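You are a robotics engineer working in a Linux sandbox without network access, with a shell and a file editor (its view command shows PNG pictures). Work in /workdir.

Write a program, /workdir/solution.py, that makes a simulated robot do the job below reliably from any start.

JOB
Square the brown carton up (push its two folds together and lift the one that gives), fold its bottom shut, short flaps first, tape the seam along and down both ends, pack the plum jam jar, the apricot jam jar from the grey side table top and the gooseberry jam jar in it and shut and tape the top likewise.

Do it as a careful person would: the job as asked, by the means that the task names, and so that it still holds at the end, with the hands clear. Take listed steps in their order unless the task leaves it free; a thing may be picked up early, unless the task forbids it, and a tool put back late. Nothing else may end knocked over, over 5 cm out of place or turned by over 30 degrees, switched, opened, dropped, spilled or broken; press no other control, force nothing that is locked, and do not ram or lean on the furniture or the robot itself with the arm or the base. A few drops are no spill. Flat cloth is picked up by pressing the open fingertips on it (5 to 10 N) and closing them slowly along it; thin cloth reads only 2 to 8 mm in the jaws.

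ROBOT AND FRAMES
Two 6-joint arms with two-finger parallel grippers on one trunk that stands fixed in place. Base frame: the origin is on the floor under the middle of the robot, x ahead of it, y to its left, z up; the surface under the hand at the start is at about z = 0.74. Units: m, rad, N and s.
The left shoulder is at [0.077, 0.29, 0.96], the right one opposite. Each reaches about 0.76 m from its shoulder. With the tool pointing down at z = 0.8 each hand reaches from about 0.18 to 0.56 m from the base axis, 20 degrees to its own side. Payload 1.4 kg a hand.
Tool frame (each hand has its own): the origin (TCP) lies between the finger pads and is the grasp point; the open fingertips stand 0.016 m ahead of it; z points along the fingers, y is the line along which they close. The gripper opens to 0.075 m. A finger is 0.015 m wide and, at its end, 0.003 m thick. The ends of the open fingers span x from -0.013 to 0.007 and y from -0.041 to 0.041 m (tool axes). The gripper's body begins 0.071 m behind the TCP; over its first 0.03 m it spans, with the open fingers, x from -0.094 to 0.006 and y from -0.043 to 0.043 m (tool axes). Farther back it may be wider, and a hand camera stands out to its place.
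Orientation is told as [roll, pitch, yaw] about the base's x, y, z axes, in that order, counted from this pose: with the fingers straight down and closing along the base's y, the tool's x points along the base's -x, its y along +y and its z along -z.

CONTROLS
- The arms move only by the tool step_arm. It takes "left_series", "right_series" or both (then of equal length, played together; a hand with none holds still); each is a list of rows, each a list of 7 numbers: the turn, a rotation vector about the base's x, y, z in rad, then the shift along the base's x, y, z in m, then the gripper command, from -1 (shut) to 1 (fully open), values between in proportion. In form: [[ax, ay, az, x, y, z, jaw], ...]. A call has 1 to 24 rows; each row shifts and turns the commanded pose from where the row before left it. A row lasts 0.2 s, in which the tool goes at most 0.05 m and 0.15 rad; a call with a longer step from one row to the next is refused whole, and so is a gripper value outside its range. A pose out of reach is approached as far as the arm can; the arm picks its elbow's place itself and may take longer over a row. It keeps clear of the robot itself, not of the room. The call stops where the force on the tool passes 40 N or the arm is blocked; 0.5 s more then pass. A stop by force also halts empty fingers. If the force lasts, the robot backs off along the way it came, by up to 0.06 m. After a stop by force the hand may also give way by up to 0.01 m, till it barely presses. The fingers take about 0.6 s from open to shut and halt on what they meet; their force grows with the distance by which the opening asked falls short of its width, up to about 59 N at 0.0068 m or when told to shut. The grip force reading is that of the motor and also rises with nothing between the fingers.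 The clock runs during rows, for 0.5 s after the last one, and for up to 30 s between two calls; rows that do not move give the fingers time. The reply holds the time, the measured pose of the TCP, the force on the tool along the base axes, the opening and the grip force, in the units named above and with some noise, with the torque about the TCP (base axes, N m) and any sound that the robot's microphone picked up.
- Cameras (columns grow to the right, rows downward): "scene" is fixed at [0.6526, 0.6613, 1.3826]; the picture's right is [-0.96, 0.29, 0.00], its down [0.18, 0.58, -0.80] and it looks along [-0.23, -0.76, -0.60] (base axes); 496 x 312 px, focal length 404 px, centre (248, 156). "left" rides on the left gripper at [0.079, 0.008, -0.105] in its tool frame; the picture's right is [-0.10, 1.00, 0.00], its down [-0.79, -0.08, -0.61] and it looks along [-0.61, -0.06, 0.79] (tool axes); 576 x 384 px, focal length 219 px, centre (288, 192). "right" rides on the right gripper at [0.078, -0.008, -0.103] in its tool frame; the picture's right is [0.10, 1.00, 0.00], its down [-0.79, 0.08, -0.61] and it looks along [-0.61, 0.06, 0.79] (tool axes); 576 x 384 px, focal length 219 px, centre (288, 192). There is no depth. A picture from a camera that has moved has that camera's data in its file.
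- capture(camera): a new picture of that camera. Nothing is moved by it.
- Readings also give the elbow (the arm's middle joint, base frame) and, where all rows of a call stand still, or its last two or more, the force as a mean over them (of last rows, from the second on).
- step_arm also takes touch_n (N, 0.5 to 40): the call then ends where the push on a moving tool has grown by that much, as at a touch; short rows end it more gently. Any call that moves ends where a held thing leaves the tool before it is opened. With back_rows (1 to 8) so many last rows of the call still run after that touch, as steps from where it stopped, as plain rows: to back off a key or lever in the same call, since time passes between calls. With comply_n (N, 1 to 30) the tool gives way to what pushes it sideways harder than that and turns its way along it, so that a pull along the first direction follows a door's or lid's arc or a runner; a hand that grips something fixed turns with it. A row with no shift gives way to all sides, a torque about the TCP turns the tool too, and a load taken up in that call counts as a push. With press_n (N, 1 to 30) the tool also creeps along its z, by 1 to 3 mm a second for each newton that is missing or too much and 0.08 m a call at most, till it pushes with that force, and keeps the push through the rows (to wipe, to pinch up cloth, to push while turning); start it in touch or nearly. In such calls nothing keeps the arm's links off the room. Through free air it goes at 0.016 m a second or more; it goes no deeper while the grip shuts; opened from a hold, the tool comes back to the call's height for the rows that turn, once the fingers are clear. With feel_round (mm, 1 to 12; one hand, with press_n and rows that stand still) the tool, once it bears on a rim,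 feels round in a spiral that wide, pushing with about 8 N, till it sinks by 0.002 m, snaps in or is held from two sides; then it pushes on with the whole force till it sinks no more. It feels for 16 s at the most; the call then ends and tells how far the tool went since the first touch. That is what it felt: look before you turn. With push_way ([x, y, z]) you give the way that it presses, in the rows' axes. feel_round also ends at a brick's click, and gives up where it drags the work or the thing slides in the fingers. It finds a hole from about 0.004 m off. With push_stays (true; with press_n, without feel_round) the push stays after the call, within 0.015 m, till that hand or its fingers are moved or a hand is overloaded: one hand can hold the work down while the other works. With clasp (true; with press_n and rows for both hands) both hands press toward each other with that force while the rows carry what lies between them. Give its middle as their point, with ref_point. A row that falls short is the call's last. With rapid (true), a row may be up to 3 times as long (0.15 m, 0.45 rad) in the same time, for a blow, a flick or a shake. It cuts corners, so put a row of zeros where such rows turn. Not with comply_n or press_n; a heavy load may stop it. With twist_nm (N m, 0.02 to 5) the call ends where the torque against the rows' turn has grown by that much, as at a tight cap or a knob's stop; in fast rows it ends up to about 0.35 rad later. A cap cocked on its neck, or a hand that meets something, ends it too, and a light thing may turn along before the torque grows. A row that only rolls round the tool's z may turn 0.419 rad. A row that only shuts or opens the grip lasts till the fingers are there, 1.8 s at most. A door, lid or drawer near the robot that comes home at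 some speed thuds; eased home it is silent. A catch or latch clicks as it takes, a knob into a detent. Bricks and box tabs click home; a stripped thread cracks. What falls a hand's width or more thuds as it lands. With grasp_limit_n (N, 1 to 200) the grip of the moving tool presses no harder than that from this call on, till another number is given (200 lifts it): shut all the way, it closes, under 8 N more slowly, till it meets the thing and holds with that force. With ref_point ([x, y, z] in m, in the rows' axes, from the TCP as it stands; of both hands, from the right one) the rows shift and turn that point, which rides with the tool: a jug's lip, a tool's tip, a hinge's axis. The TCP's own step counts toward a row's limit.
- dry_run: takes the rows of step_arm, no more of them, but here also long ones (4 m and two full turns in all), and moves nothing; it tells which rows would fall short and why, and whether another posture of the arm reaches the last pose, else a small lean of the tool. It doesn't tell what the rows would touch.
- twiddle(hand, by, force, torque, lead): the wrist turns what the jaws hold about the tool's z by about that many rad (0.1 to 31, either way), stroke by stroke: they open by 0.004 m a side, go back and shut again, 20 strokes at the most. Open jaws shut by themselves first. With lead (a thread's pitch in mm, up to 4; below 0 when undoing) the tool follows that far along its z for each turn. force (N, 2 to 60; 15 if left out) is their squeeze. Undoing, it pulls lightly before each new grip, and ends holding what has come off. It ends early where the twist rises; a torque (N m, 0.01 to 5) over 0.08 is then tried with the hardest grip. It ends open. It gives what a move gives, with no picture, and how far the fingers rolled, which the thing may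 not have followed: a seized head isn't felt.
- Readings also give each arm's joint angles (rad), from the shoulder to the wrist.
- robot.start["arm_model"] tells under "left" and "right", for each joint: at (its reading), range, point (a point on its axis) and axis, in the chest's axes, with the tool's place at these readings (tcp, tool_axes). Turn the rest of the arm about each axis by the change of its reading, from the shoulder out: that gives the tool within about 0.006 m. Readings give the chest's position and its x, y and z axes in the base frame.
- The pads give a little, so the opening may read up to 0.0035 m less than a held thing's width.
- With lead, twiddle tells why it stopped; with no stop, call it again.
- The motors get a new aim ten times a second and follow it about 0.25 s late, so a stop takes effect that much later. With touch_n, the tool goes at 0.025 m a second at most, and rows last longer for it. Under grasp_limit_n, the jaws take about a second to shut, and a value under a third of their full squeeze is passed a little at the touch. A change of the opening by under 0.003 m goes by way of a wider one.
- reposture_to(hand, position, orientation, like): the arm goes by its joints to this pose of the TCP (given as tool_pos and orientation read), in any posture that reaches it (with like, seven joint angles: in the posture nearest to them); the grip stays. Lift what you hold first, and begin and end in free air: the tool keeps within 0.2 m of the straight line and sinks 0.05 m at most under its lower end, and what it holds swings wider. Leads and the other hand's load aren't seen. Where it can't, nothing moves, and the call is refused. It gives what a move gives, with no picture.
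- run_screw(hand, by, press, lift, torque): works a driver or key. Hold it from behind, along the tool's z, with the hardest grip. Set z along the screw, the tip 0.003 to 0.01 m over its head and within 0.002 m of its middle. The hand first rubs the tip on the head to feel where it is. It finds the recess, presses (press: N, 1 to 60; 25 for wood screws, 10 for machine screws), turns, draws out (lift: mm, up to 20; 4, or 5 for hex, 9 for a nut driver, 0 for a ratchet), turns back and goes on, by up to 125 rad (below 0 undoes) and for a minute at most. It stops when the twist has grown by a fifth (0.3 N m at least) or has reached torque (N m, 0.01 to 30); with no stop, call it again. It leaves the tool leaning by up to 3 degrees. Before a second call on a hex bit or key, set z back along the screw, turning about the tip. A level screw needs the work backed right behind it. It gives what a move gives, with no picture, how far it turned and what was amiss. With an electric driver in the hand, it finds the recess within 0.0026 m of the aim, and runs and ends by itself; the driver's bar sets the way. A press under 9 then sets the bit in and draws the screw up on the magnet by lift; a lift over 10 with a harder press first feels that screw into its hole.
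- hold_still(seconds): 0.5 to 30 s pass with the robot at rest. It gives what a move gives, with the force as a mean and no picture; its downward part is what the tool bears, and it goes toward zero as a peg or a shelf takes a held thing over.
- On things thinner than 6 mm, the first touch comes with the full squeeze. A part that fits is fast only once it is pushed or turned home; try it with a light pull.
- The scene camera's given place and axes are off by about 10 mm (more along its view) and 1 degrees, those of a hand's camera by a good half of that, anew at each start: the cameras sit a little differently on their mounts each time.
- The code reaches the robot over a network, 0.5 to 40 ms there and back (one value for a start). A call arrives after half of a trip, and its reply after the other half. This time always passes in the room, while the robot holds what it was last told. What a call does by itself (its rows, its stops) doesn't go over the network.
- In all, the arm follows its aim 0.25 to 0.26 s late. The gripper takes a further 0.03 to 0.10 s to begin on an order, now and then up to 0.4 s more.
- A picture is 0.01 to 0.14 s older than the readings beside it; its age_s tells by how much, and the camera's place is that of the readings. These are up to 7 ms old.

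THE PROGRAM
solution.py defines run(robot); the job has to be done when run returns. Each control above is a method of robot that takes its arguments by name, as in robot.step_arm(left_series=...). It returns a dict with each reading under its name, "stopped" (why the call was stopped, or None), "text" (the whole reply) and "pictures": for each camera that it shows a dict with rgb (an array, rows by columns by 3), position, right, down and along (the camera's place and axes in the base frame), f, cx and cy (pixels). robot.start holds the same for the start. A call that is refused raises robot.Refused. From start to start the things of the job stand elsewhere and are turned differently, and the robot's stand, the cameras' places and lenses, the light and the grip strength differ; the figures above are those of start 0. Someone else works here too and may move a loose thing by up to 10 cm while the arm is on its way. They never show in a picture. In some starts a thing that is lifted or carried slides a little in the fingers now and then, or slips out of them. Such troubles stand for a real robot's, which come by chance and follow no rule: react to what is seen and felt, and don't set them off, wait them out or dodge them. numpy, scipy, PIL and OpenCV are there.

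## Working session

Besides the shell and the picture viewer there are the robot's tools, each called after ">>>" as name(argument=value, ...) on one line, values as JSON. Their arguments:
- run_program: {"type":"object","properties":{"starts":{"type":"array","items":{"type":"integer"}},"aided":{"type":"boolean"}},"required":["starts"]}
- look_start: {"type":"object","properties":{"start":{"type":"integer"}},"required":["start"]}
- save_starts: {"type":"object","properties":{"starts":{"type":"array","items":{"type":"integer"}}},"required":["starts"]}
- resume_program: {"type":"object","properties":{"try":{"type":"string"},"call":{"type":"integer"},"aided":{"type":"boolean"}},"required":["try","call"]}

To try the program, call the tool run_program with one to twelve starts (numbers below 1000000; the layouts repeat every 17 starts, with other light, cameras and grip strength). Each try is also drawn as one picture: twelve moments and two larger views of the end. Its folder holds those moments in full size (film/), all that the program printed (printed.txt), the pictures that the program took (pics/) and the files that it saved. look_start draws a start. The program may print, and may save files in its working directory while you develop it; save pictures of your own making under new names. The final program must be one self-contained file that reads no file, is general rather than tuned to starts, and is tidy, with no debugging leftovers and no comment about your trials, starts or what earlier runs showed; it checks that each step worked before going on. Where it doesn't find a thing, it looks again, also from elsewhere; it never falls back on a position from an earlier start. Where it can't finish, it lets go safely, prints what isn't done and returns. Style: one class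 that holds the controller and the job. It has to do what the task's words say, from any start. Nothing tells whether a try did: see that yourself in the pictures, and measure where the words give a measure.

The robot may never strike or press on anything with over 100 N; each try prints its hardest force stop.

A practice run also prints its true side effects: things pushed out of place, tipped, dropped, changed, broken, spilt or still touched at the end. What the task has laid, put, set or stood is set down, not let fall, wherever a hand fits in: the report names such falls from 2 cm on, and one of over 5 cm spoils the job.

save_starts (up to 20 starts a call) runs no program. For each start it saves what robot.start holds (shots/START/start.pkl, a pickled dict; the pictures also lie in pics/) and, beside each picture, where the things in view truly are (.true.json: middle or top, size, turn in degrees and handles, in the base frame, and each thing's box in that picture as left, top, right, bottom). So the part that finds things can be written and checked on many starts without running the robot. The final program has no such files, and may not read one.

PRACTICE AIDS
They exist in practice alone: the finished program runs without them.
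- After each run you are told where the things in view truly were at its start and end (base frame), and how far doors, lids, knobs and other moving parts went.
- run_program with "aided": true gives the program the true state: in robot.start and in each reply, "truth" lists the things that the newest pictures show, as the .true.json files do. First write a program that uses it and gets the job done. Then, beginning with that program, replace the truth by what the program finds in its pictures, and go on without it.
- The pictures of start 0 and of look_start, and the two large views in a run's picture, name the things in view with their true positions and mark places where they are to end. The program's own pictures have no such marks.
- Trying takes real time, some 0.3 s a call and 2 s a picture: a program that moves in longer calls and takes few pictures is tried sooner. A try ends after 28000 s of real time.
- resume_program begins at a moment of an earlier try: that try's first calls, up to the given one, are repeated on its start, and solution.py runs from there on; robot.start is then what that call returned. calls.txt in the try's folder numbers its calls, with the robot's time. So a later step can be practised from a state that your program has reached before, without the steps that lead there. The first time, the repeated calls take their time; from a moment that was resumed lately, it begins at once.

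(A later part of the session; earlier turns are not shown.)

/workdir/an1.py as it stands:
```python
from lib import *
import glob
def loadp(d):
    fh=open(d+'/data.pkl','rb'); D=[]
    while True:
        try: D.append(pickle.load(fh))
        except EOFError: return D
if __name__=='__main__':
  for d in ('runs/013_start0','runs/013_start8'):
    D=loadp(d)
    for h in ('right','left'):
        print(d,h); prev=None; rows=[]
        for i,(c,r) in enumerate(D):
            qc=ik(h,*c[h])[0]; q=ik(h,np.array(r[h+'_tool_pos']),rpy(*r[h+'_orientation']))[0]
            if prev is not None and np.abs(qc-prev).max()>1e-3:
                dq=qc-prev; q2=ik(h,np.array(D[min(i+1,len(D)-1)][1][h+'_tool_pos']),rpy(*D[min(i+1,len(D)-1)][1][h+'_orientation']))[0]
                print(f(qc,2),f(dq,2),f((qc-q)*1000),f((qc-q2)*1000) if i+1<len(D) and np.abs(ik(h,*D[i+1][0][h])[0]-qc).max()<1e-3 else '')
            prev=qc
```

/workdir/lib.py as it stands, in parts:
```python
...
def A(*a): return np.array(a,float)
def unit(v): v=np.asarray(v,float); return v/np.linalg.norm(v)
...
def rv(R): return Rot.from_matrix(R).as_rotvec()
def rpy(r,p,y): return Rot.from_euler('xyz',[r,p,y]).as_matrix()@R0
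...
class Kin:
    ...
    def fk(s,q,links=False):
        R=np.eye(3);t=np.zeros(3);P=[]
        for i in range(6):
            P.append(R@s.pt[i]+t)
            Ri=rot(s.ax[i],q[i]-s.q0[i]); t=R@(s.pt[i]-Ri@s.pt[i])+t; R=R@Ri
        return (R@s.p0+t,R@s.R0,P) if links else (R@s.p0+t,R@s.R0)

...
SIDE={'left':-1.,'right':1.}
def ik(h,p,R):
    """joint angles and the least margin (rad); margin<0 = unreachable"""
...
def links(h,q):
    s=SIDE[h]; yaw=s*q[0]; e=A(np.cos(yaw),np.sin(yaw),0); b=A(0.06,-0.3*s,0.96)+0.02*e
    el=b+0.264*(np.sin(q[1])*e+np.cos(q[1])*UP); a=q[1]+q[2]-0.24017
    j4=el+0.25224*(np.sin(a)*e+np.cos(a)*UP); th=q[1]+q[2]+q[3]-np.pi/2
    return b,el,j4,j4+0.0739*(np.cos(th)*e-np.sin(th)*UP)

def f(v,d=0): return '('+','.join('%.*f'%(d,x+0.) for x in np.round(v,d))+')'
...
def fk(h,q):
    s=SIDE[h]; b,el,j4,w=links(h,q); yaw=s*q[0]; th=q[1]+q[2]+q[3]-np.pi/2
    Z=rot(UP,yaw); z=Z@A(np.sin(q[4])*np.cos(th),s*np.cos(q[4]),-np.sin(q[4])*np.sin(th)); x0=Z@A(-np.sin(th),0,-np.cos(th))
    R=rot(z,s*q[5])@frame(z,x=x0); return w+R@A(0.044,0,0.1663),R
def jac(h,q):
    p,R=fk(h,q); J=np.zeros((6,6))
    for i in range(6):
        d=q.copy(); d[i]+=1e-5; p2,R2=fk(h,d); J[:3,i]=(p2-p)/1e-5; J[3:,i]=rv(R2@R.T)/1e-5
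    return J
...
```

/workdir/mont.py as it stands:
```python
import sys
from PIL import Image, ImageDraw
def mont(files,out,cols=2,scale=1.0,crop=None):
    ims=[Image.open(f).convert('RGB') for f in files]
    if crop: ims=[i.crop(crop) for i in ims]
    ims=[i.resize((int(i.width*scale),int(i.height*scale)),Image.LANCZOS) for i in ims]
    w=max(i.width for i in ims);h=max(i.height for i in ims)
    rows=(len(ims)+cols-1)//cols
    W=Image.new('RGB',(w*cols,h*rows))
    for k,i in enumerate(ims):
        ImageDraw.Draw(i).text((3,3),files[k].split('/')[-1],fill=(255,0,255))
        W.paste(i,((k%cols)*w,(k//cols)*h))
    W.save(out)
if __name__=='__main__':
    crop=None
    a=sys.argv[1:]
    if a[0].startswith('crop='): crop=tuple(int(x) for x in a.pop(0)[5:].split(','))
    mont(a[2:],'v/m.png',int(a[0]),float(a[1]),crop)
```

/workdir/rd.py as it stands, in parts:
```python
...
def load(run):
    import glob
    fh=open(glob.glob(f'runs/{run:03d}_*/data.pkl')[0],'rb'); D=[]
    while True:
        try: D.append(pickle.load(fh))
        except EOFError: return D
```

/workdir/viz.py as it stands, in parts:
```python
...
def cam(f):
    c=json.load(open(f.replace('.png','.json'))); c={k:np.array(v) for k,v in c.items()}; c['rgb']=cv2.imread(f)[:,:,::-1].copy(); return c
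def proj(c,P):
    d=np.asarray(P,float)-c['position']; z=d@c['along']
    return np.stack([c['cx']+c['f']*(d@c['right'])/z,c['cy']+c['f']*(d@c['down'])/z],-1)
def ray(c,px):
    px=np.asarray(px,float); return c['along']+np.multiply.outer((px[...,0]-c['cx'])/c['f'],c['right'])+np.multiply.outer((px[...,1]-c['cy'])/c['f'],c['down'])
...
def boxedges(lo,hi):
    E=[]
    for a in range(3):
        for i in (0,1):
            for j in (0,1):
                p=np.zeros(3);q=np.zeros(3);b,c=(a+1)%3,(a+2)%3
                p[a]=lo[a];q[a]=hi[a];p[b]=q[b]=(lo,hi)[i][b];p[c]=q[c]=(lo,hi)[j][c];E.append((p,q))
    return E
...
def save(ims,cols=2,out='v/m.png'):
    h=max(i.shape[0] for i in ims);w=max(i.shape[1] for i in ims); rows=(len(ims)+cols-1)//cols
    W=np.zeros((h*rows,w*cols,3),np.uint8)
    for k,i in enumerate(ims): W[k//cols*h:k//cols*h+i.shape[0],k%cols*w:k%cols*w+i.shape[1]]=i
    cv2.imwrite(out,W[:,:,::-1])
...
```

```bash
cd /workdir; cat > model.py <<'E'
from viz import *
from scipy.ndimage import map_coordinates
from scipy.optimize import least_squares
# carton frame: origin at middle of front wall's outer face; X=u, Y=v(top flaps), Z=up into the tube
L,Wd,H,TH,FL=0.2,0.14,0.096,0.004,0.07
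def panels(phi,flaps=None):
    """list of (name, origin, axes, lo, hi); axes: along wall, v, inward normal"""
    flaps=flaps or {}
    e=A(-np.cos(phi),0,np.sin(phi)); X=A(1,0,0); Y=A(0,1,0)
    c=[A(-L/2,0,TH),A(L/2,0,TH),A(L/2,0,TH)+Wd*e,A(-L/2,0,TH)+Wd*e]; out=[]
    for i,n in enumerate(('front','left','back','right')):
        a,b=c[i],c[(i+1)%4]; d=unit(b-a); w=np.linalg.norm(b-a); N=np.cross(d,Y); M=np.column_stack([d,Y,N]); m=(a+b)/2
        out.append((n,m,M,A(-w/2,-H/2,-TH),A(w/2,H/2,0)))
        for s,k in ((-1,'b'),(1,'t')):
            an=flaps.get(n[0]+k,0.); piv=0.048 if i%2==0 else 0.044; ins=0.003 if i%2==0 else 0.004
            y=s*Y*np.cos(an)+N*np.sin(an); nn=N*np.cos(an)-s*Y*np.sin(an)
            out.append((n[0]+k,m+s*piv*Y-N*TH/2,np.column_stack([d,y,nn]),A(-w/2+ins,0,-TH/2),A(w/2-ins,FL,TH/2)))
    return out
def place(B,O,M): return [(n,O+M@o,M@m,lo,hi) for n,o,m,lo,hi in B]
def hit(B,o,d):
    """distance along rays d (N,3) from o to first box"""
    best=np.full(len(d),np.inf); who=np.full(len(d),-1)
    for k,(n,c,M,lo,hi) in enumerate(B):
        oo=(o-c)@M; dd=d@M; dd=np.where(np.abs(dd)<1e-9,1e-9,dd); t1=(lo-oo)/dd; t2=(hi-oo)/dd
        tn=np.minimum(t1,t2).max(1); tf=np.maximum(t1,t2).min(1); ok=(tn<tf)&(tn>0)&(tn<best)
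        best[ok]=tn[ok]; who[ok]=k
    return best,who
def edgepts(B,step=0.008):
    P=[];D=[]
    for n,c,M,lo,hi in B:
        for p,q in boxedges(lo,hi):
            l=np.linalg.norm(q-p)
            if l<0.01: continue
            k=int(l/step); t=(np.arange(k)+0.5)/k
            P.append(c+(p+np.outer(t,q-p))@M.T); D.append(np.tile(M@unit(q-p),(k,1)))
    return np.vstack(P),np.vstack(D)
def silhouette(B,c,step=0.008):
    P,D=edgepts(B,step); ok=(P-c['position'])@c['along']>0.02; P,D=P[ok],D[ok]
    x=proj(c,P); t=proj(c,P+D*1e-3)-x; t/=np.linalg.norm(t,axis=1)[:,None]+1e-12; n=np.stack([-t[:,1],t[:,0]],1)
    a=hit(B,c['position'],ray(c,x+n*0.15))[1]>=0; b=hit(B,c['position'],ray(c,x-n*0.15))[1]>=0
    n[a]*=-1; k=a!=b; P,x,n=P[k],x[k],n[k]
    k=(hit(B,c['position'],ray(c,x+n*6))[1]<0)
    h,w=c['rgb'].shape[:2]; k&=(x[:,0]>4)&(x[:,0]<w-4)&(x[:,1]>4)&(x[:,1]<h-4)
    return P[k],x[k],n[k]
E
cat > an2.py <<'E'
from model import *
import glob,sys
from an1 import loadp
def moved(c,x):
    d=dict(c); R=Rot.from_rotvec(x[3:6]).as_matrix(); d['position']=c['position']+x[:3]
    for k in ('right','down','along'): d[k]=R@c[k]
    return d
def ortho_cam(c):
    U,_,V=np.linalg.svd(np.column_stack([c['right'],c['down'],c['along']])); M=U@V
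    c['right'],c['down'],c['along']=M.T; return c
def fitpose(c,B):
    im=cv2.GaussianBlur(c['rgb'].astype(np.float32),(0,0),0.7); S=(im[...,0]-im[...,2])/(im.sum(2)+20); V=im.sum(2)/3
    x=np.zeros(6)
    for rng in (20,14,8,5,3,3):
        d=moved(c,x); P,px,n=silhouette(B,d,0.005)
        s=np.arange(-rng-4,rng+4.01,0.25); Q=px[:,None]+s[None,:,None]*n[:,None]-0.5
        g=map_coordinates(S,[Q[...,1],Q[...,0]],order=1,mode='nearest'); v=map_coordinates(V,[Q[...,1],Q[...,0]],order=1,mode='nearest')
        G=g[:,:-8]-g[:,8:]; sc=s[4:-4]; G=G*(np.abs(sc)<=rng)
        k=G.argmax(1); i=np.arange(len(k)); ok=(G[i,k]>0.04)&(v[i,np.minimum(k+16,len(s)-1)]>85)&(g[i,np.maximum(k-4,0)]>0.13)
        T=(px+sc[k][:,None]*n)[ok]; P,n=P[ok],n[ok]
        res=lambda x:np.r_[((proj(moved(c,x),P)-T)*n).sum(1),x[:3]/0.02,x[3:]/0.1]
        r=least_squares(res,x,loss='cauchy',f_scale=max(0.5,rng/6)); x=r.x
    e=res(x)[:-6]; return x,np.median(np.abs(e)),len(e),T,np.linalg.inv(r.jac.T@r.jac)
out={}
for d in ('runs/013_start0','runs/013_start8'):
    D=loadp(d); T={}
    for c,r in D:
        for t in r.get('truth',[]): T[t['name']]=t
    t=T['brown carton inside']; a=np.radians(t['yaw']+180); u=A(np.cos(a),np.sin(a),0); v=np.cross(u,UP)
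    print(T['brown carton'],T['brown carton back top flap'])
    O=A(*T['brown carton']['centre'][:2],0.74)
    B=place(panels(np.radians(2)),O,np.column_stack([u,v,UP]))
    for h in ('right','left'):
        ims=[]
        for fn in sorted(glob.glob(d+f'/pics/*_{h}.png'))[1:]:
            c=ortho_cam(cam(fn)); x,e,n,Tp,C=fitpose(c,B); out[fn]=(c,x,C,e,n)
            print(fn[-13:],f(x[:3]*1000,1),f(x[3:]*57.3,2),'%.2f'%e,n,'sd',f(np.sqrt(np.diag(C))[:3]*1000*.5,1))
            im=c['rgb'].copy()
            for p in silhouette(B,moved(c,x),0.005)[1]: cv2.circle(im,(int(p[0]*16-8),int(p[1]*16-8)),16,(0,0,255),-1,cv2.LINE_AA,4)
            ims.append(im[:260])
        save(ims,3,f'v/fit_{d[-1]}{h}.png')
pickle.dump(out,open('v/fits.pkl','wb'))
E
python3 an2.py
```

```text
{'name': 'brown carton', 'centre': [0.425, -0.12, 0.742], 'size': [0.2, 0.096, 0.004], 'yaw': -135.0, 'tilt': 0, 'foot_top_z': [0.74, 0.743]} {'name': 'brown carton back top flap', 'centre': [0.385, -0.278, 0.751], 'handles': [[0.404, -0.297, 0.751]], 'moves': 'turns', 'axis': [0.71, 0.7, 0.0], 'pivot': [0.36, -0.252, 0.751], 'now': 0.0, 'shut_open': [90.0, 0.0]}
005_right.png (3.9,-9.6,8.8) (2.64,1.18,-0.59) 0.26 116 sd (1.1,1.1,0.2)
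009_right.png (-7.6,-13.9,9.7) (3.10,-1.55,0.05) 0.24 117 sd (0.8,1.4,0.4)
012_right.png (-12.4,-8.2,14.9) (2.43,-1.26,-0.29) 0.45 168 sd (2.0,2.4,0.8)
017_right.png (-2.3,-11.7,7.2) (2.74,-0.29,-0.12) 0.24 114 sd (2.3,0.7,1.3)
022_right.png (-2.9,-9.6,23.6) (3.78,0.59,0.30) 0.27 140 sd (2.5,2.4,0.9)
026_right.png (-14.3,-12.0,11.1) (2.62,-2.98,-0.12) 0.24 200 sd (1.3,1.1,0.7)
031_right.png (-9.1,-3.0,6.0) (2.38,0.59,-0.68) 0.24 107 sd (1.2,1.3,1.2)
035_right.png (-7.6,-17.3,9.5) (4.50,-0.68,-0.37) 0.36 161 sd (2.0,2.1,0.7)
038_right.png (-4.5,-10.5,8.3) (2.64,0.38,-0.37) 0.25 133 sd (1.0,1.0,0.6)
043_right.png (-13.3,-19.0,-1.6) (3.01,-4.60,-1.41) 0.25 134 sd (1.6,3.6,6.4)
047_right.png (-10.8,-12.7,7.6) (2.68,-2.59,-1.04) 0.04 107 sd (1.4,1.2,0.6)
050_right.png (-6.6,-8.9,6.9) (2.71,-0.13,0.65) 0.23 139 sd (1.5,1.0,0.4)
054_right.png (-7.1,-10.2,6.5) (2.02,1.23,-1.24) 0.25 128 sd (2.2,2.6,0.7)
057_right.png (3.5,-9.2,10.0) (2.47,0.66,-0.01) 0.25 119 sd (3.7,1.0,0.5)
061_right.png (-1.0,-9.4,12.3) (2.49,-1.29,-1.36) 0.26 127 sd (1.7,1.3,0.6)
065_right.png (1.6,-9.9,7.8) (2.76,1.01,-0.69) 0.24 110 sd (1.4,1.1,0.7)
/070_left.png (15.9,-2.9,-9.1) (1.91,1.48,-3.58) 0.28 128 sd (2.3,2.3,0.7)
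/073_left.png (13.7,6.9,-4.8) (1.53,0.38,-3.22) 0.25 148 sd (0.7,0.5,1.0)
/077_left.png (1.3,9.0,-4.5) (-0.17,-0.57,-2.46) 0.03 145 sd (0.4,0.6,1.1)
/081_left.png (14.5,11.7,1.7) (4.78,1.69,-2.99) 0.02 131 sd (1.0,0.9,0.5)
/084_left.png (12.2,6.3,-9.0) (0.68,-0.03,-3.29) 0.21 112 sd (1.5,1.1,0.5)
/088_left.png (0.0,12.2,-5.3) (2.38,0.10,-3.43) 0.24 203 sd (0.8,0.5,0.6)
/091_left.png (20.1,5.6,2.9) (5.04,1.78,-2.91) 0.21 108 sd (1.4,1.1,0.9)
/095_left.png (13.2,10.4,-7.6) (1.44,0.29,-3.43) 0.23 137 sd (1.0,0.8,0.9)
/098_left.png (12.6,-1.3,-8.5) (2.41,0.14,-3.16) 0.24 112 sd (1.1,1.2,0.4)
/102_left.png (13.5,0.7,-6.3) (3.33,0.48,-3.10) 0.24 116 sd (2.7,1.4,1.5)
/105_left.png (14.8,-1.9,-3.1) (3.74,-0.73,-2.98) 0.24 113 sd (1.9,1.0,1.5)
/110_left.png (1.1,12.1,-9.7) (3.81,0.15,-3.54) 0.02 179 sd (0.6,0.7,0.6)
/114_left.png (2.3,12.4,-6.5) (-0.99,-0.79,-1.74) 0.03 101 sd (3.6,1.2,0.9)
/118_left.png (-4.0,4.3,-5.7) (2.17,0.77,-3.40) 0.24 150 sd (0.5,0.7,0.9)
/122_left.png (-9.3,-0.1,-9.7) (2.43,-0.05,-3.70) 0.25 143 sd (1.5,1.8,0.7)
/127_left.png (14.6,-8.1,-9.4) (3.97,0.94,-3.30) 0.24 106 sd (1.0,1.2,0.2)
{'name': 'brown carton', 'centre': [0.428, -0.23, 0.742], 'size': [0.2, 0.096, 0.004], 'yaw': -135.0, 'tilt': 0, 'foot_top_z': [0.74, 0.743]} {'name': 'brown carton back top flap', 'centre': [0.388, -0.388, 0.751], 'handles': [[0.407, -0.407, 0.751]], 'moves': 'turns', 'axis': [0.71, 0.71, 0.0], 'pivot': [0.363, -0.363, 0.751], 'now': 0.0, 'shut_open': [90.0, 0.0]}
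005_right.png (14.7,-2.0,8.3) (-0.86,3.39,2.37) 0.24 99 sd (1.5,1.2,0.1)
009_right.png (3.1,-2.6,10.0) (0.82,1.34,2.45) 0.24 117 sd (1.0,1.2,0.3)
012_right.png (-6.7,-5.7,9.5) (1.51,0.90,2.29) 0.36 168 sd (1.9,2.2,0.7)
017_right.png (-0.4,-1.8,0.9) (0.78,0.66,1.47) 0.25 100 sd (5.5,0.9,3.0)
022_right.png (1.3,-6.0,13.6) (1.82,3.22,2.79) 0.27 140 sd (2.0,2.2,0.9)
026_right.png (-2.3,-3.9,6.0) (2.93,-1.01,2.36) 0.24 178 sd (1.1,0.9,0.7)
030_right.png (4.7,-1.3,11.6) (-2.01,3.41,1.68) 0.23 110 sd (4.2,3.5,3.7)
033_right.png (4.7,-10.5,11.3) (2.07,3.20,2.49) 0.30 163 sd (2.0,1.7,0.5)
037_right.png (5.9,-3.4,8.9) (-0.91,2.37,2.25) 0.25 131 sd (0.9,1.1,0.4)
041_right.png (12.7,3.4,6.8) (-2.85,3.12,1.32) 0.25 216 sd (0.6,0.9,0.8)
046_right.png (1.3,-0.1,9.2) (1.13,0.29,2.09) 0.25 106 sd (1.3,1.2,0.6)
050_right.png (2.9,-0.7,5.7) (-0.31,2.54,2.26) 0.25 137 sd (1.5,1.1,0.4)
053_right.png (9.7,-2.7,10.6) (-2.78,2.20,1.88) 0.25 240 sd (0.9,1.2,0.6)
057_right.png (9.1,0.2,6.8) (-0.10,2.25,2.58) 0.25 115 sd (3.3,1.0,0.4)
060_right.png (7.4,-4.5,7.6) (-0.53,2.09,2.16) 0.23 104 sd (1.1,1.7,0.5)
065_right.png (3.0,1.7,10.3) (1.42,3.41,2.75) 0.28 125 sd (2.1,1.3,0.7)
/072_left.png (-0.8,-16.7,1.6) (1.30,-4.29,-0.85) 0.23 131 sd (2.4,1.1,1.3)
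/076_left.png (6.2,-13.2,-11.2) (1.17,-3.78,-1.04) 0.18 134 sd (1.5,1.1,1.3)
/079_left.png (7.2,-6.7,-3.5) (2.06,-3.59,-0.69) 0.25 182 sd (0.9,0.7,0.7)
/084_left.png (-8.7,-15.2,4.0) (1.40,-3.82,-0.27) 0.17 127 sd (2.2,1.1,1.1)
/089_left.png (6.0,-3.8,-7.6) (2.00,-3.44,-1.08) 0.23 153 sd (0.7,1.1,0.6)
/092_left.png (-1.6,0.0,-12.3) (1.81,-3.48,-1.70) 0.23 121 sd (0.6,0.7,1.0)
/096_left.png (-0.4,-11.6,-12.2) (1.87,-3.67,-0.79) 0.23 139 sd (0.8,1.1,2.2)
/101_left.png (-9.8,-14.3,5.4) (1.53,-3.70,-0.67) 0.23 116 sd (0.8,1.1,1.9)
/106_left.png (3.0,-3.7,-8.9) (2.22,-3.25,-1.43) 0.03 142 sd (0.7,1.0,0.8)
/109_left.png (10.4,-9.2,0.2) (2.05,-2.94,-1.61) 0.19 139 sd (1.4,0.9,0.5)
/113_left.png (3.5,-8.8,-7.5) (2.04,-3.75,-0.48) 0.24 160 sd (0.9,0.5,0.9)
/117_left.png (-8.7,-18.5,1.8) (1.20,-4.07,-1.08) 0.24 106 sd (2.7,1.2,1.8)
/121_left.png (-9.6,-17.4,1.4) (1.84,-3.06,-1.81) 0.25 113 sd (1.3,1.5,0.6)
/124_left.png (-9.6,-17.1,1.3) (1.78,-3.11,-1.55) 0.24 132 sd (1.0,1.5,0.9)
/127_left.png (3.1,-11.7,4.6) (1.74,-3.54,-0.74) 0.11 112 sd (2.2,1.6,1.1)
/131_left.png (-12.1,-14.6,2.6) (0.71,-3.88,-0.39) 0.17 119 sd (1.3,1.7,0.9)
```

```bash
cd /workdir; cat > an3.py <<'E'
from model import *
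import glob,sys
from an1 import loadp
F=pickle.load(open('v/fits.pkl','rb'))
def grav(h,q):
    def U(q):
        b,el,j4,w=links(h,q); p,R=fk(h,q)
        return 9.81*(1.2*(b[2]+el[2])/2+0.9*(el[2]+j4[2])/2+0.45*(j4[2]+w[2])/2+0.4*w[2]+0.6*(p+R@A(-0.035,0,-0.1))[2])
    return np.array([(U(q+1e-4*e)-U(q))/1e-4 for e in np.eye(6)])
def data(d,h):
    D=loadp(d); out=[]; calls=[l.split() for l in open(d+'/calls.txt')]
    for fn in sorted(glob.glob(d+f'/pics/*_{h}.png'))[1:]:
        c,x,C,e,n=F[fn]; 
        # matching reading
        best=min(range(len(D)),key=lambda i:np.linalg.norm(np.array(D[i][1][h+'_tool_pos'])+rpy(*D[i][1][h+'_orientation'])@A(0.079,0,-0.104)-c['position'])-i*1e-5)
        r=D[best][1]; p,R=np.array(r[h+'_tool_pos']),rpy(*r[h+'_orientation']); q=ik(h,p,R)[0]
        qc=ik(h,*D[best][0][h])[0]; j=best
        while np.abs(ik(h,*D[j][0][h])[0]-qc).max()<1e-3: j-=1
        dq=qc-ik(h,*D[j][0][h])[0]
        Rc=np.column_stack([c['right'],c['down'],c['along']])
        out.append(dict(q=q,dq=dq,g=grav(h,q),pc=R.T@(c['position']-p),Rc=R.T@Rc,P=c['position']+x[:3],R=Rot.from_rotvec(x[3:]).as_matrix()@Rc,W=np.linalg.cholesky(np.linalg.inv(C*0.25+np.diag([0.0005]*3+[0.001]*3)**2)).T))
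    return out
if __name__=='__main__':
 for d in ('runs/013_start0','runs/013_start8'):
  for h in ('right','left'):
    S=data(d,h); print(d,h,'mount',f(S[0]['pc']*1000,1),f(S[5]['pc']*1000,1))
    for name,use in (('cam',range(6,12)),('off+cam',range(12)),('+grav',range(16)),('+lash',list(range(12))+list(range(16,22))),('all',range(22)),('all+base',range(28))):
        use=list(use); sd=np.r_[[0.04]*6,[0.005]*3,[0.015]*3,[0.01,0.01,0.03,0.03],[0.01]*6,[0.005]*3,[0.01]*3]
        def err(y):
            x=np.zeros(28); x[use]=y; E=[]
            for s in S:
                q=s['q']+x[:6]-np.r_[0,x[12:16],0]*s['g']-x[16:22]*np.tanh(s['dq']/0.02); p,R=fk(h,q)
                Rb=Rot.from_rotvec(x[25:28]).as_matrix(); b=A(0.06,-0.3*SIDE[h],0.96); p=b+x[22:25]+Rb@(p-b); R=Rb@R
                E.append(np.r_[p+R@(s['pc']+x[6:9])-s['P'],rv(R@Rot.from_rotvec(x[9:12]).as_matrix()@s['Rc']@s['R'].T)])
            return np.array(E)
        r=least_squares(lambda y:np.r_[np.concatenate([s['W']@e for s,e in zip(S,err(y))]),y/sd[use]],np.zeros(len(use)),loss='soft_l1',f_scale=2)
        E=err(r.x); x=np.zeros(28); x[use]=r.x
        print('  %-8s cost %.0f'%(name,r.cost),f(np.median(np.abs(E),0)*1000,1),'off',f(x[:6]*1000),'cam',f(x[6:9]*1000,1),f(x[9:12]*1000),'k',f(x[12:16]*1000,1),'lash',f(x[16:22]*1000),f(x[22:]*1000))
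E
python3 an3.py
```

```text
runs/013_start0 right mount (78.1,-7.0,-102.0) (78.2,-7.6,-103.4)
  cam      cost 904 (3.1,5.4,3.6,30.3,16.5,6.2) off (0,0,0,0,0,0) cam (9.2,-4.7,-10.9) (-31,-27,4) k (0.0,0.0,0.0,0.0) lash (0,0,0,0,0,0) (0,0,0,0,0,0)
  off+cam  cost 187 (2.1,1.3,2.1,4.7,6.1,4.3) off (-22,-21,37,-38,-41,-15) cam (5.4,-1.4,-15.6) (-4,-4,-1) k (0.0,0.0,0.0,0.0) lash (0,0,0,0,0,0) (0,0,0,0,0,0)
  +grav    cost 166 (2.1,1.1,1.8,3.8,6.3,4.4) off (-21,-38,27,-41,-39,-14) cam (5.0,-1.8,-15.7) (-5,-4,0) k (1.9,3.5,8.0,-9.3) lash (0,0,0,0,0,0) (0,0,0,0,0,0)
  +lash    cost 183 (1.9,1.3,2.0,5.0,5.8,3.4) off (-21,-20,37,-40,-40,-15) cam (5.5,-1.4,-16.0) (-5,-5,0) k (0.0,0.0,0.0,0.0) lash (1,0,-1,-1,0,0) (0,0,0,0,0,0)
  all      cost 155 (2.1,1.2,1.9,3.8,5.6,2.8) off (-20,-38,29,-43,-38,-14) cam (5.0,-1.8,-16.4) (-6,-5,0) k (2.1,3.2,10.7,-17.1) lash (2,0,-1,-2,1,-1) (0,0,0,0,0,0)
  all+base cost 122 (2.8,1.4,1.4,2.2,5.0,3.6) off (-15,2,-1,-17,-40,-10) cam (5.5,-1.9,-13.4) (-6,-8,0) k (1.7,2.3,16.6,27.2) lash (2,1,0,-1,2,-1) (-4,-3,-4,8,-30,-1)
runs/013_start0 left mount (79.7,6.8,-104.6) (79.7,8.4,-104.1)
  cam      cost 1443 (4.5,5.8,3.6,21.2,21.6,6.1) off (0,0,0,0,0,0) cam (6.1,6.6,7.4) (19,19,58) k (0.0,0.0,0.0,0.0) lash (0,0,0,0,0,0) (0,0,0,0,0,0)
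  off+cam  cost 156 (1.3,1.6,1.2,5.9,4.4,1.3) off (-21,20,-22,45,-22,-75) cam (4.9,1.5,2.5) (4,10,6) k (0.0,0.0,0.0,0.0) lash (0,0,0,0,0,0) (0,0,0,0,0,0)
  +grav    cost 138 (1.8,1.2,1.0,4.9,3.8,1.4) off (-21,19,-32,38,-21,-75) cam (5.0,1.4,2.2) (5,8,7) k (0.3,1.5,15.5,-13.9) lash (0,0,0,0,0,0) (0,0,0,0,0,0)
  +lash    cost 136 (1.5,1.1,1.2,4.3,3.4,2.0) off (-20,26,-24,40,-22,-74) cam (5.2,1.4,0.2) (4,9,6) k (0.0,0.0,0.0,0.0) lash (2,2,0,-1,-1,0) (0,0,0,0,0,0)
  all      cost 127 (1.6,1.2,0.6,4.1,3.8,2.1) off (-20,20,-27,38,-21,-74) cam (5.3,1.4,1.0) (5,8,7) k (0.6,0.2,12.3,-7.6) lash (2,1,0,0,0,0) (0,0,0,0,0,0)
  all+base cost 89 (1.7,1.3,1.1,2.9,3.7,1.5) off (-14,-18,0,28,-28,-64) cam (6.2,1.4,0.9) (3,5,7) k (1.2,1.0,9.7,-21.1) lash (0,1,0,0,0,-1) (6,-3,3,20,1,1)
runs/013_start8 right mount (79.3,-7.2,-104.8) (79.6,-7.8,-105.1)
  cam      cost 808 (6.1,2.2,1.7,10.1,20.3,3.3) off (0,0,0,0,0,0) cam (3.6,-5.4,-7.9) (-19,18,-46) k (0.0,0.0,0.0,0.0) lash (0,0,0,0,0,0) (0,0,0,0,0,0)
  off+cam  cost 286 (2.9,2.3,1.6,5.5,8.1,2.6) off (-3,14,-67,88,-10,-38) cam (4.0,1.3,4.8) (-1,5,-7) k (0.0,0.0,0.0,0.0) lash (0,0,0,0,0,0) (0,0,0,0,0,0)
  +grav    cost 253 (2.6,2.0,1.5,5.3,6.1,2.9) off (-7,28,-39,75,-14,-41) cam (3.9,1.5,1.5) (1,4,-8) k (-1.4,-4.5,15.8,-33.0) lash (0,0,0,0,0,0) (0,0,0,0,0,0)
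  +lash    cost 258 (2.7,2.1,1.3,7.7,9.0,2.1) off (-4,18,-66,84,-11,-39) cam (4.0,1.5,3.6) (0,3,-7) k (0.0,0.0,0.0,0.0) lash (1,1,-1,0,-3,0) (0,0,0,0,0,0)
  all      cost 232 (2.7,1.5,1.4,6.5,5.6,2.2) off (-6,34,-33,68,-13,-41) cam (3.7,1.6,-0.6) (1,3,-8) k (-1.5,-4.9,13.7,-41.9) lash (3,0,-1,-2,-1,-1) (0,0,0,0,0,0)
  all+base cost 129 (1.5,2.2,1.4,5.7,7.4,1.7) off (-9,19,8,47,-8,-43) cam (3.0,2.6,-7.7) (2,0,-8) k (0.9,-3.0,16.9,7.5) lash (2,1,0,-3,0,0) (10,2,-3,10,-25,-1)
runs/013_start8 left mount (79.9,7.8,-104.5) (79.2,8.3,-104.2)
  cam      cost 1111 (4.8,6.5,5.7,12.0,27.0,13.1) off (0,0,0,0,0,0) cam (-6.3,0.9,6.8) (-32,1,50) k (0.0,0.0,0.0,0.0) lash (0,0,0,0,0,0) (0,0,0,0,0,0)
  off+cam  cost 140 (2.5,1.8,1.6,5.7,3.1,4.3) off (19,0,-1,-9,52,-37) cam (-7.0,2.0,7.5) (-1,3,4) k (0.0,0.0,0.0,0.0) lash (0,0,0,0,0,0) (0,0,0,0,0,0)
  +grav    cost 133 (2.5,1.7,1.4,6.4,2.8,4.5) off (19,-9,-11,-15,52,-37) cam (-7.2,2.0,8.3) (-1,3,4) k (0.6,2.4,11.8,0.1) lash (0,0,0,0,0,0) (0,0,0,0,0,0)
  +lash    cost 112 (2.1,2.2,1.5,6.5,2.9,4.0) off (18,5,-5,-8,51,-38) cam (-7.3,2.2,6.2) (0,3,4) k (0.0,0.0,0.0,0.0) lash (2,0,0,-1,1,2) (0,0,0,0,0,0)
  all      cost 103 (2.0,1.9,1.6,6.3,2.9,4.5) off (18,2,-33,-16,51,-38) cam (-7.4,2.2,6.2) (0,2,4) k (0.3,5.4,13.3,-7.1) lash (3,-1,-2,-1,2,2) (0,0,0,0,0,0)
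  all+base cost 50 (1.2,1.0,1.0,2.6,2.2,2.5) off (9,-21,-1,-15,41,-40) cam (-6.9,1.9,3.4) (-1,0,3) k (1.7,2.3,6.6,-5.6) lash (3,0,-2,-1,1,1) (-2,-8,0,6,-9,-1)
```

```bash
cd /workdir; python3 mont.py crop=200,140,376,290 3 3.4 runs/013_start0/pics/{022,026,031}_right.png runs/013_start8/pics/{022,026,030}_right.png
```

```text
(no output)
```

View /workdir/v/m.png

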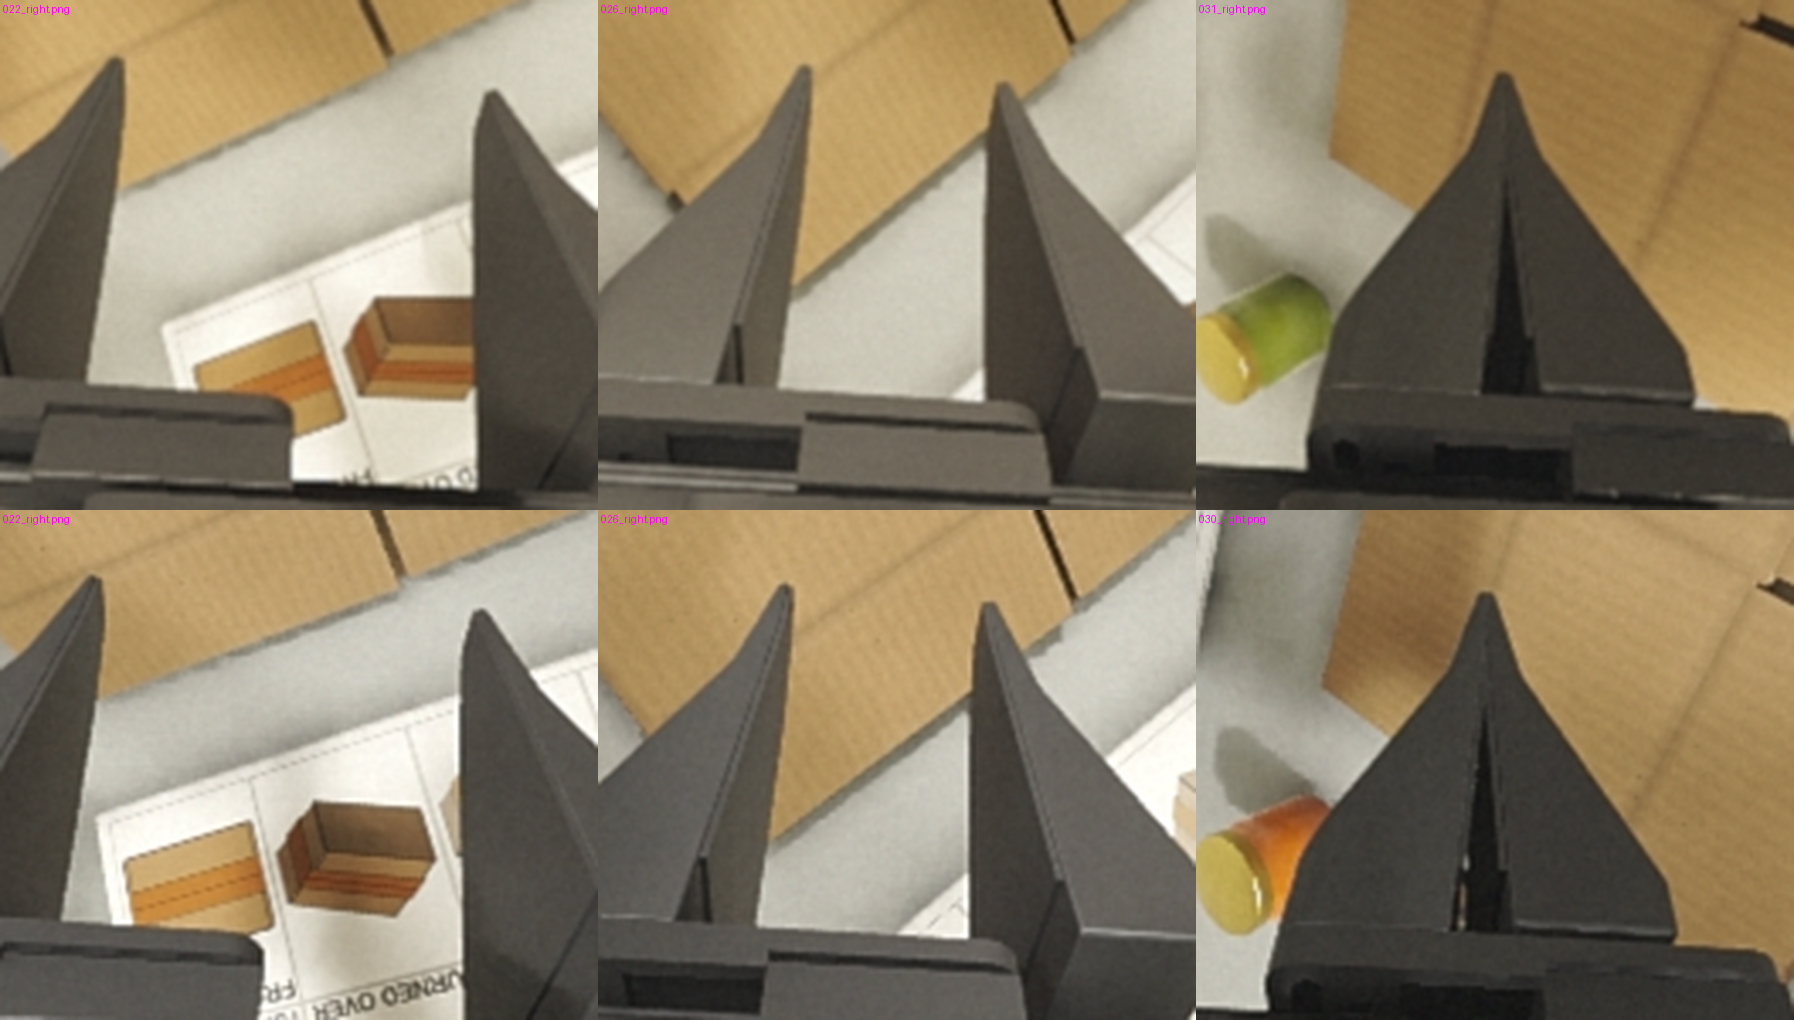

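```bash
cd /workdir; cat > tips.py <<'E'
from model import *
import glob
def tipfind(V,guess,sg):
    """apex of the dark wedge near guess; sg=-1 left finger in picture"""
    best=None
    lean={-1:(0.12,-0.62),1:(0.68,-0.12)}[sg]   # dx/dy of right and left edges
    y=np.arange(3,16,1.); P=[];N=[]
    for k,(m,s) in enumerate(zip(lean,(1,-1))):
        if s==-sg: m=np.where(y<7,s*0.25,(s*0.25*7+(y-7)*s*0.0)/y)
        P.append(np.stack([s*1.3+m*y,y],1)); N.append(np.tile(unit((s,-0.3)),(len(y),1)))
    P.append(np.tile([0,0.],(6,1))); N.append(np.tile([0,-1.],(6,1)))
    P=np.vstack(P);N=np.vstack(N); c=np.array(guess,float)
    for rng,st in ((22,1),(1.5,0.1)):
        g=np.stack(np.meshgrid(*[np.arange(-rng,rng+1e-6,st)]*2),-1).reshape(-1,2)+c
        def at(o): Q=g[:,None]+P+o*N-0.5; return map_coordinates(V,[Q[...,1],Q[...,0]],order=1)
        sc=(at(1.2)-at(-1.2)).mean(1); c=g[sc.argmax()]
    return c,sc.max()
if __name__=='__main__':
    ims=[];R={'left':[],'right':[]}
    for s in range(17):
        st=pickle.load(open(f'shots/{s}/start.pkl','rb'))
        for h in ('right','left'):
            c=st['pictures'][h]; c={k:np.array(v) for k,v in c.items()}; p,Rt=np.array(st[h+'_tool_pos']),rpy(*st[h+'_orientation'])
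            V=np.log(cv2.GaussianBlur(c['rgb'].astype(np.float32).mean(2),(0,0),0.6)+20)
            g=proj(c,p+np.array([[0.007,-0.039,0.016],[0.007,0.039,0.016]])@Rt.T)
            t=[tipfind(V,g[i],(-1,1)[i]) for i in (0,1)]
            d=np.linalg.norm(t[0][0]-t[1][0]); m=(t[0][0]+t[1][0])/2
            P=c['position']+ray(c,m)*c['f']*0.0775/d; Pt=Rt.T@(P-p); R[h].append(Pt)
            print(s,h,'f%.1f'%c['f'],f(Rt.T@(c['position']-p)*1000,1),f(t[0][0],1),f(t[1][0],1),f([t[0][1],t[1][1]],2),'tip',f(Pt*1000,1))
            im=cv2.resize(c['rgb'][130:200,200:376],None,fx=2.5,fy=2.5,interpolation=cv2.INTER_CUBIC)
            for q,_ in t: cv2.circle(im,tuple(int(x) for x in (q-(200,130))*2.5),2,(255,0,255),-1)
            ims.append(im)
    for h in R: print(h,np.median(R[h],0),np.std(R[h],0))
    save(ims[:24],4)
E
python3 tips.py
```

```text
0 right f218.9 (78.1,-7.5,-103.6) (231.5,158.1) (344.4,166.1) (0.24,0.59) tip (2.9,0.1,27.5)
0 left f218.9 (79.0,8.3,-103.8) (231.8,179.1) (345.2,145.1) (0.47,0.27) tip (7.2,1.9,21.6)
1 right f218.9 (78.9,-7.4,-105.4) (225.3,166.2) (340.9,174.8) (0.42,0.30) tip (0.8,-3.0,19.2)
1 left f218.9 (79.0,7.5,-104.1) (234.7,173.6) (342.3,149.8) (0.29,0.17) tip (2.1,0.3,30.7)
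2 right f218.9 (79.1,-7.2,-105.1) (234.3,167.3) (353.7,183.7) (0.41,0.42) tip (2.0,4.3,12.6)
2 left f218.9 (78.7,7.9,-103.8) (238.6,190.2) (359.2,171.1) (0.42,0.58) tip (-0.8,7.1,10.5)
3 right f218.9 (79.0,-7.9,-105.1) (211.8,162.2) (343.1,174.7) (0.30,0.30) tip (10.9,-7.5,5.1)
3 left f218.9 (79.3,7.3,-103.8) (227.3,164.9) (343.2,158.3) (0.35,0.39) tip (6.6,-1.8,24.3)
4 right f218.9 (79.3,-7.2,-105.2) (233.3,169.2) (353.6,177.1) (0.64,0.45) tip (3.4,3.6,13.6)
4 left f218.9 (79.0,7.8,-104.2) (234.3,167.1) (349.5,160.3) (0.47,0.30) tip (4.1,3.2,23.6)
5 right f218.9 (79.5,-7.8,-105.0) (213.3,160.1) (356.5,191.2) (0.53,0.24) tip (15.8,-3.3,-8.1)
5 left f218.9 (79.5,8.0,-103.9) (232.5,169.8) (361.4,160.9) (0.36,0.26) tip (11.8,6.8,9.8)
6 right f218.9 (78.7,-7.5,-105.4) (214.3,149.9) (357.8,163.1) (0.43,0.32) tip (21.9,-2.9,-0.6)
6 left f218.9 (78.5,7.5,-103.7) (231.1,171.8) (347.7,164.2) (0.38,0.43) tip (2.4,1.3,20.8)
7 right f218.9 (79.5,-8.2,-104.9) (226.8,169.3) (340.3,179.3) (0.60,0.48) tip (-2.0,-3.4,20.2)
7 left f218.9 (79.8,7.4,-103.8) (220.4,161.9) (357.5,183.2) (0.45,0.29) tip (13.7,1.3,-0.5)
8 right f218.9 (79.5,-7.6,-105.0) (227.3,158.2) (340.6,168.8) (0.36,0.46) tip (3.6,-3.0,24.7)
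8 left f218.9 (79.3,7.9,-104.0) (220.3,164.2) (348.6,156.3) (0.23,0.60) tip (14.1,-0.6,11.9)
9 right f218.9 (79.4,-7.5,-105.4) (234.8,165.8) (346.4,175.3) (0.58,0.22) tip (-1.0,2.3,23.5)
9 left f218.9 (79.1,8.2,-103.9) (205.4,148.8) (354.9,138.2) (0.20,0.15) tip (30.3,-0.6,1.1)
10 right f218.9 (79.4,-8.1,-105.2) (222.8,158.9) (349.6,170.8) (0.35,0.26) tip (11.4,-2.6,10.4)
10 left f218.9 (79.4,8.1,-104.1) (227.6,176.8) (343.8,167.1) (0.38,0.32) tip (1.4,-1.3,19.1)
11 right f218.9 (79.4,-7.6,-104.6) (230.5,181.8) (352.0,177.7) (0.28,0.48) tip (0.6,2.0,10.4)
11 left f218.9 (78.8,7.7,-103.9) (210.5,170.1) (347.7,158.2) (0.44,0.23) tip (16.5,-3.3,3.1)
12 right f218.9 (79.3,-7.7,-105.0) (233.6,152.2) (350.5,194.1) (0.49,0.29) tip (5.4,2.1,10.2)
12 left f218.9 (79.0,8.3,-104.1) (229.5,172.2) (345.0,157.8) (0.26,0.27) tip (4.2,0.3,22.1)
13 right f218.9 (79.4,-7.4,-105.0) (234.3,159.2) (359.7,177.1) (0.38,0.42) tip (9.9,4.7,10.0)
13 left f218.9 (78.9,8.1,-103.8) (222.3,176.2) (344.4,168.9) (0.24,0.30) tip (4.5,-2.3,13.4)
14 right f218.9 (79.4,-7.5,-105.2) (221.3,160.9) (352.5,194.4) (0.32,0.31) tip (9.4,-1.3,-1.2)
14 left f218.9 (78.6,8.3,-103.7) (245.6,175.3) (348.5,143.2) (0.15,0.19) tip (0.6,7.3,35.1)
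15 right f218.9 (79.3,-7.9,-105.0) (228.5,158.2) (349.5,166.9) (0.54,0.33) tip (9.1,-0.1,17.1)
15 left f218.9 (79.6,7.7,-104.2) (204.3,192.2) (338.9,168.3) (0.29,0.80) tip (10.1,-8.3,-2.0)
16 right f218.9 (79.0,-8.1,-105.1) (211.8,160.2) (336.0,171.1) (0.50,0.29) tip (8.2,-9.7,12.5)
16 left f218.9 (79.1,7.2,-104.0) (239.4,195.3) (352.5,160.6) (0.18,0.21) tip (-1.4,4.9,15.0)
left [0.0045 0.0003 0.015 ] [0.0078 0.004  0.0105]
right [ 0.0054 -0.0013  0.0125] [0.0062 0.0039 0.0093]
```

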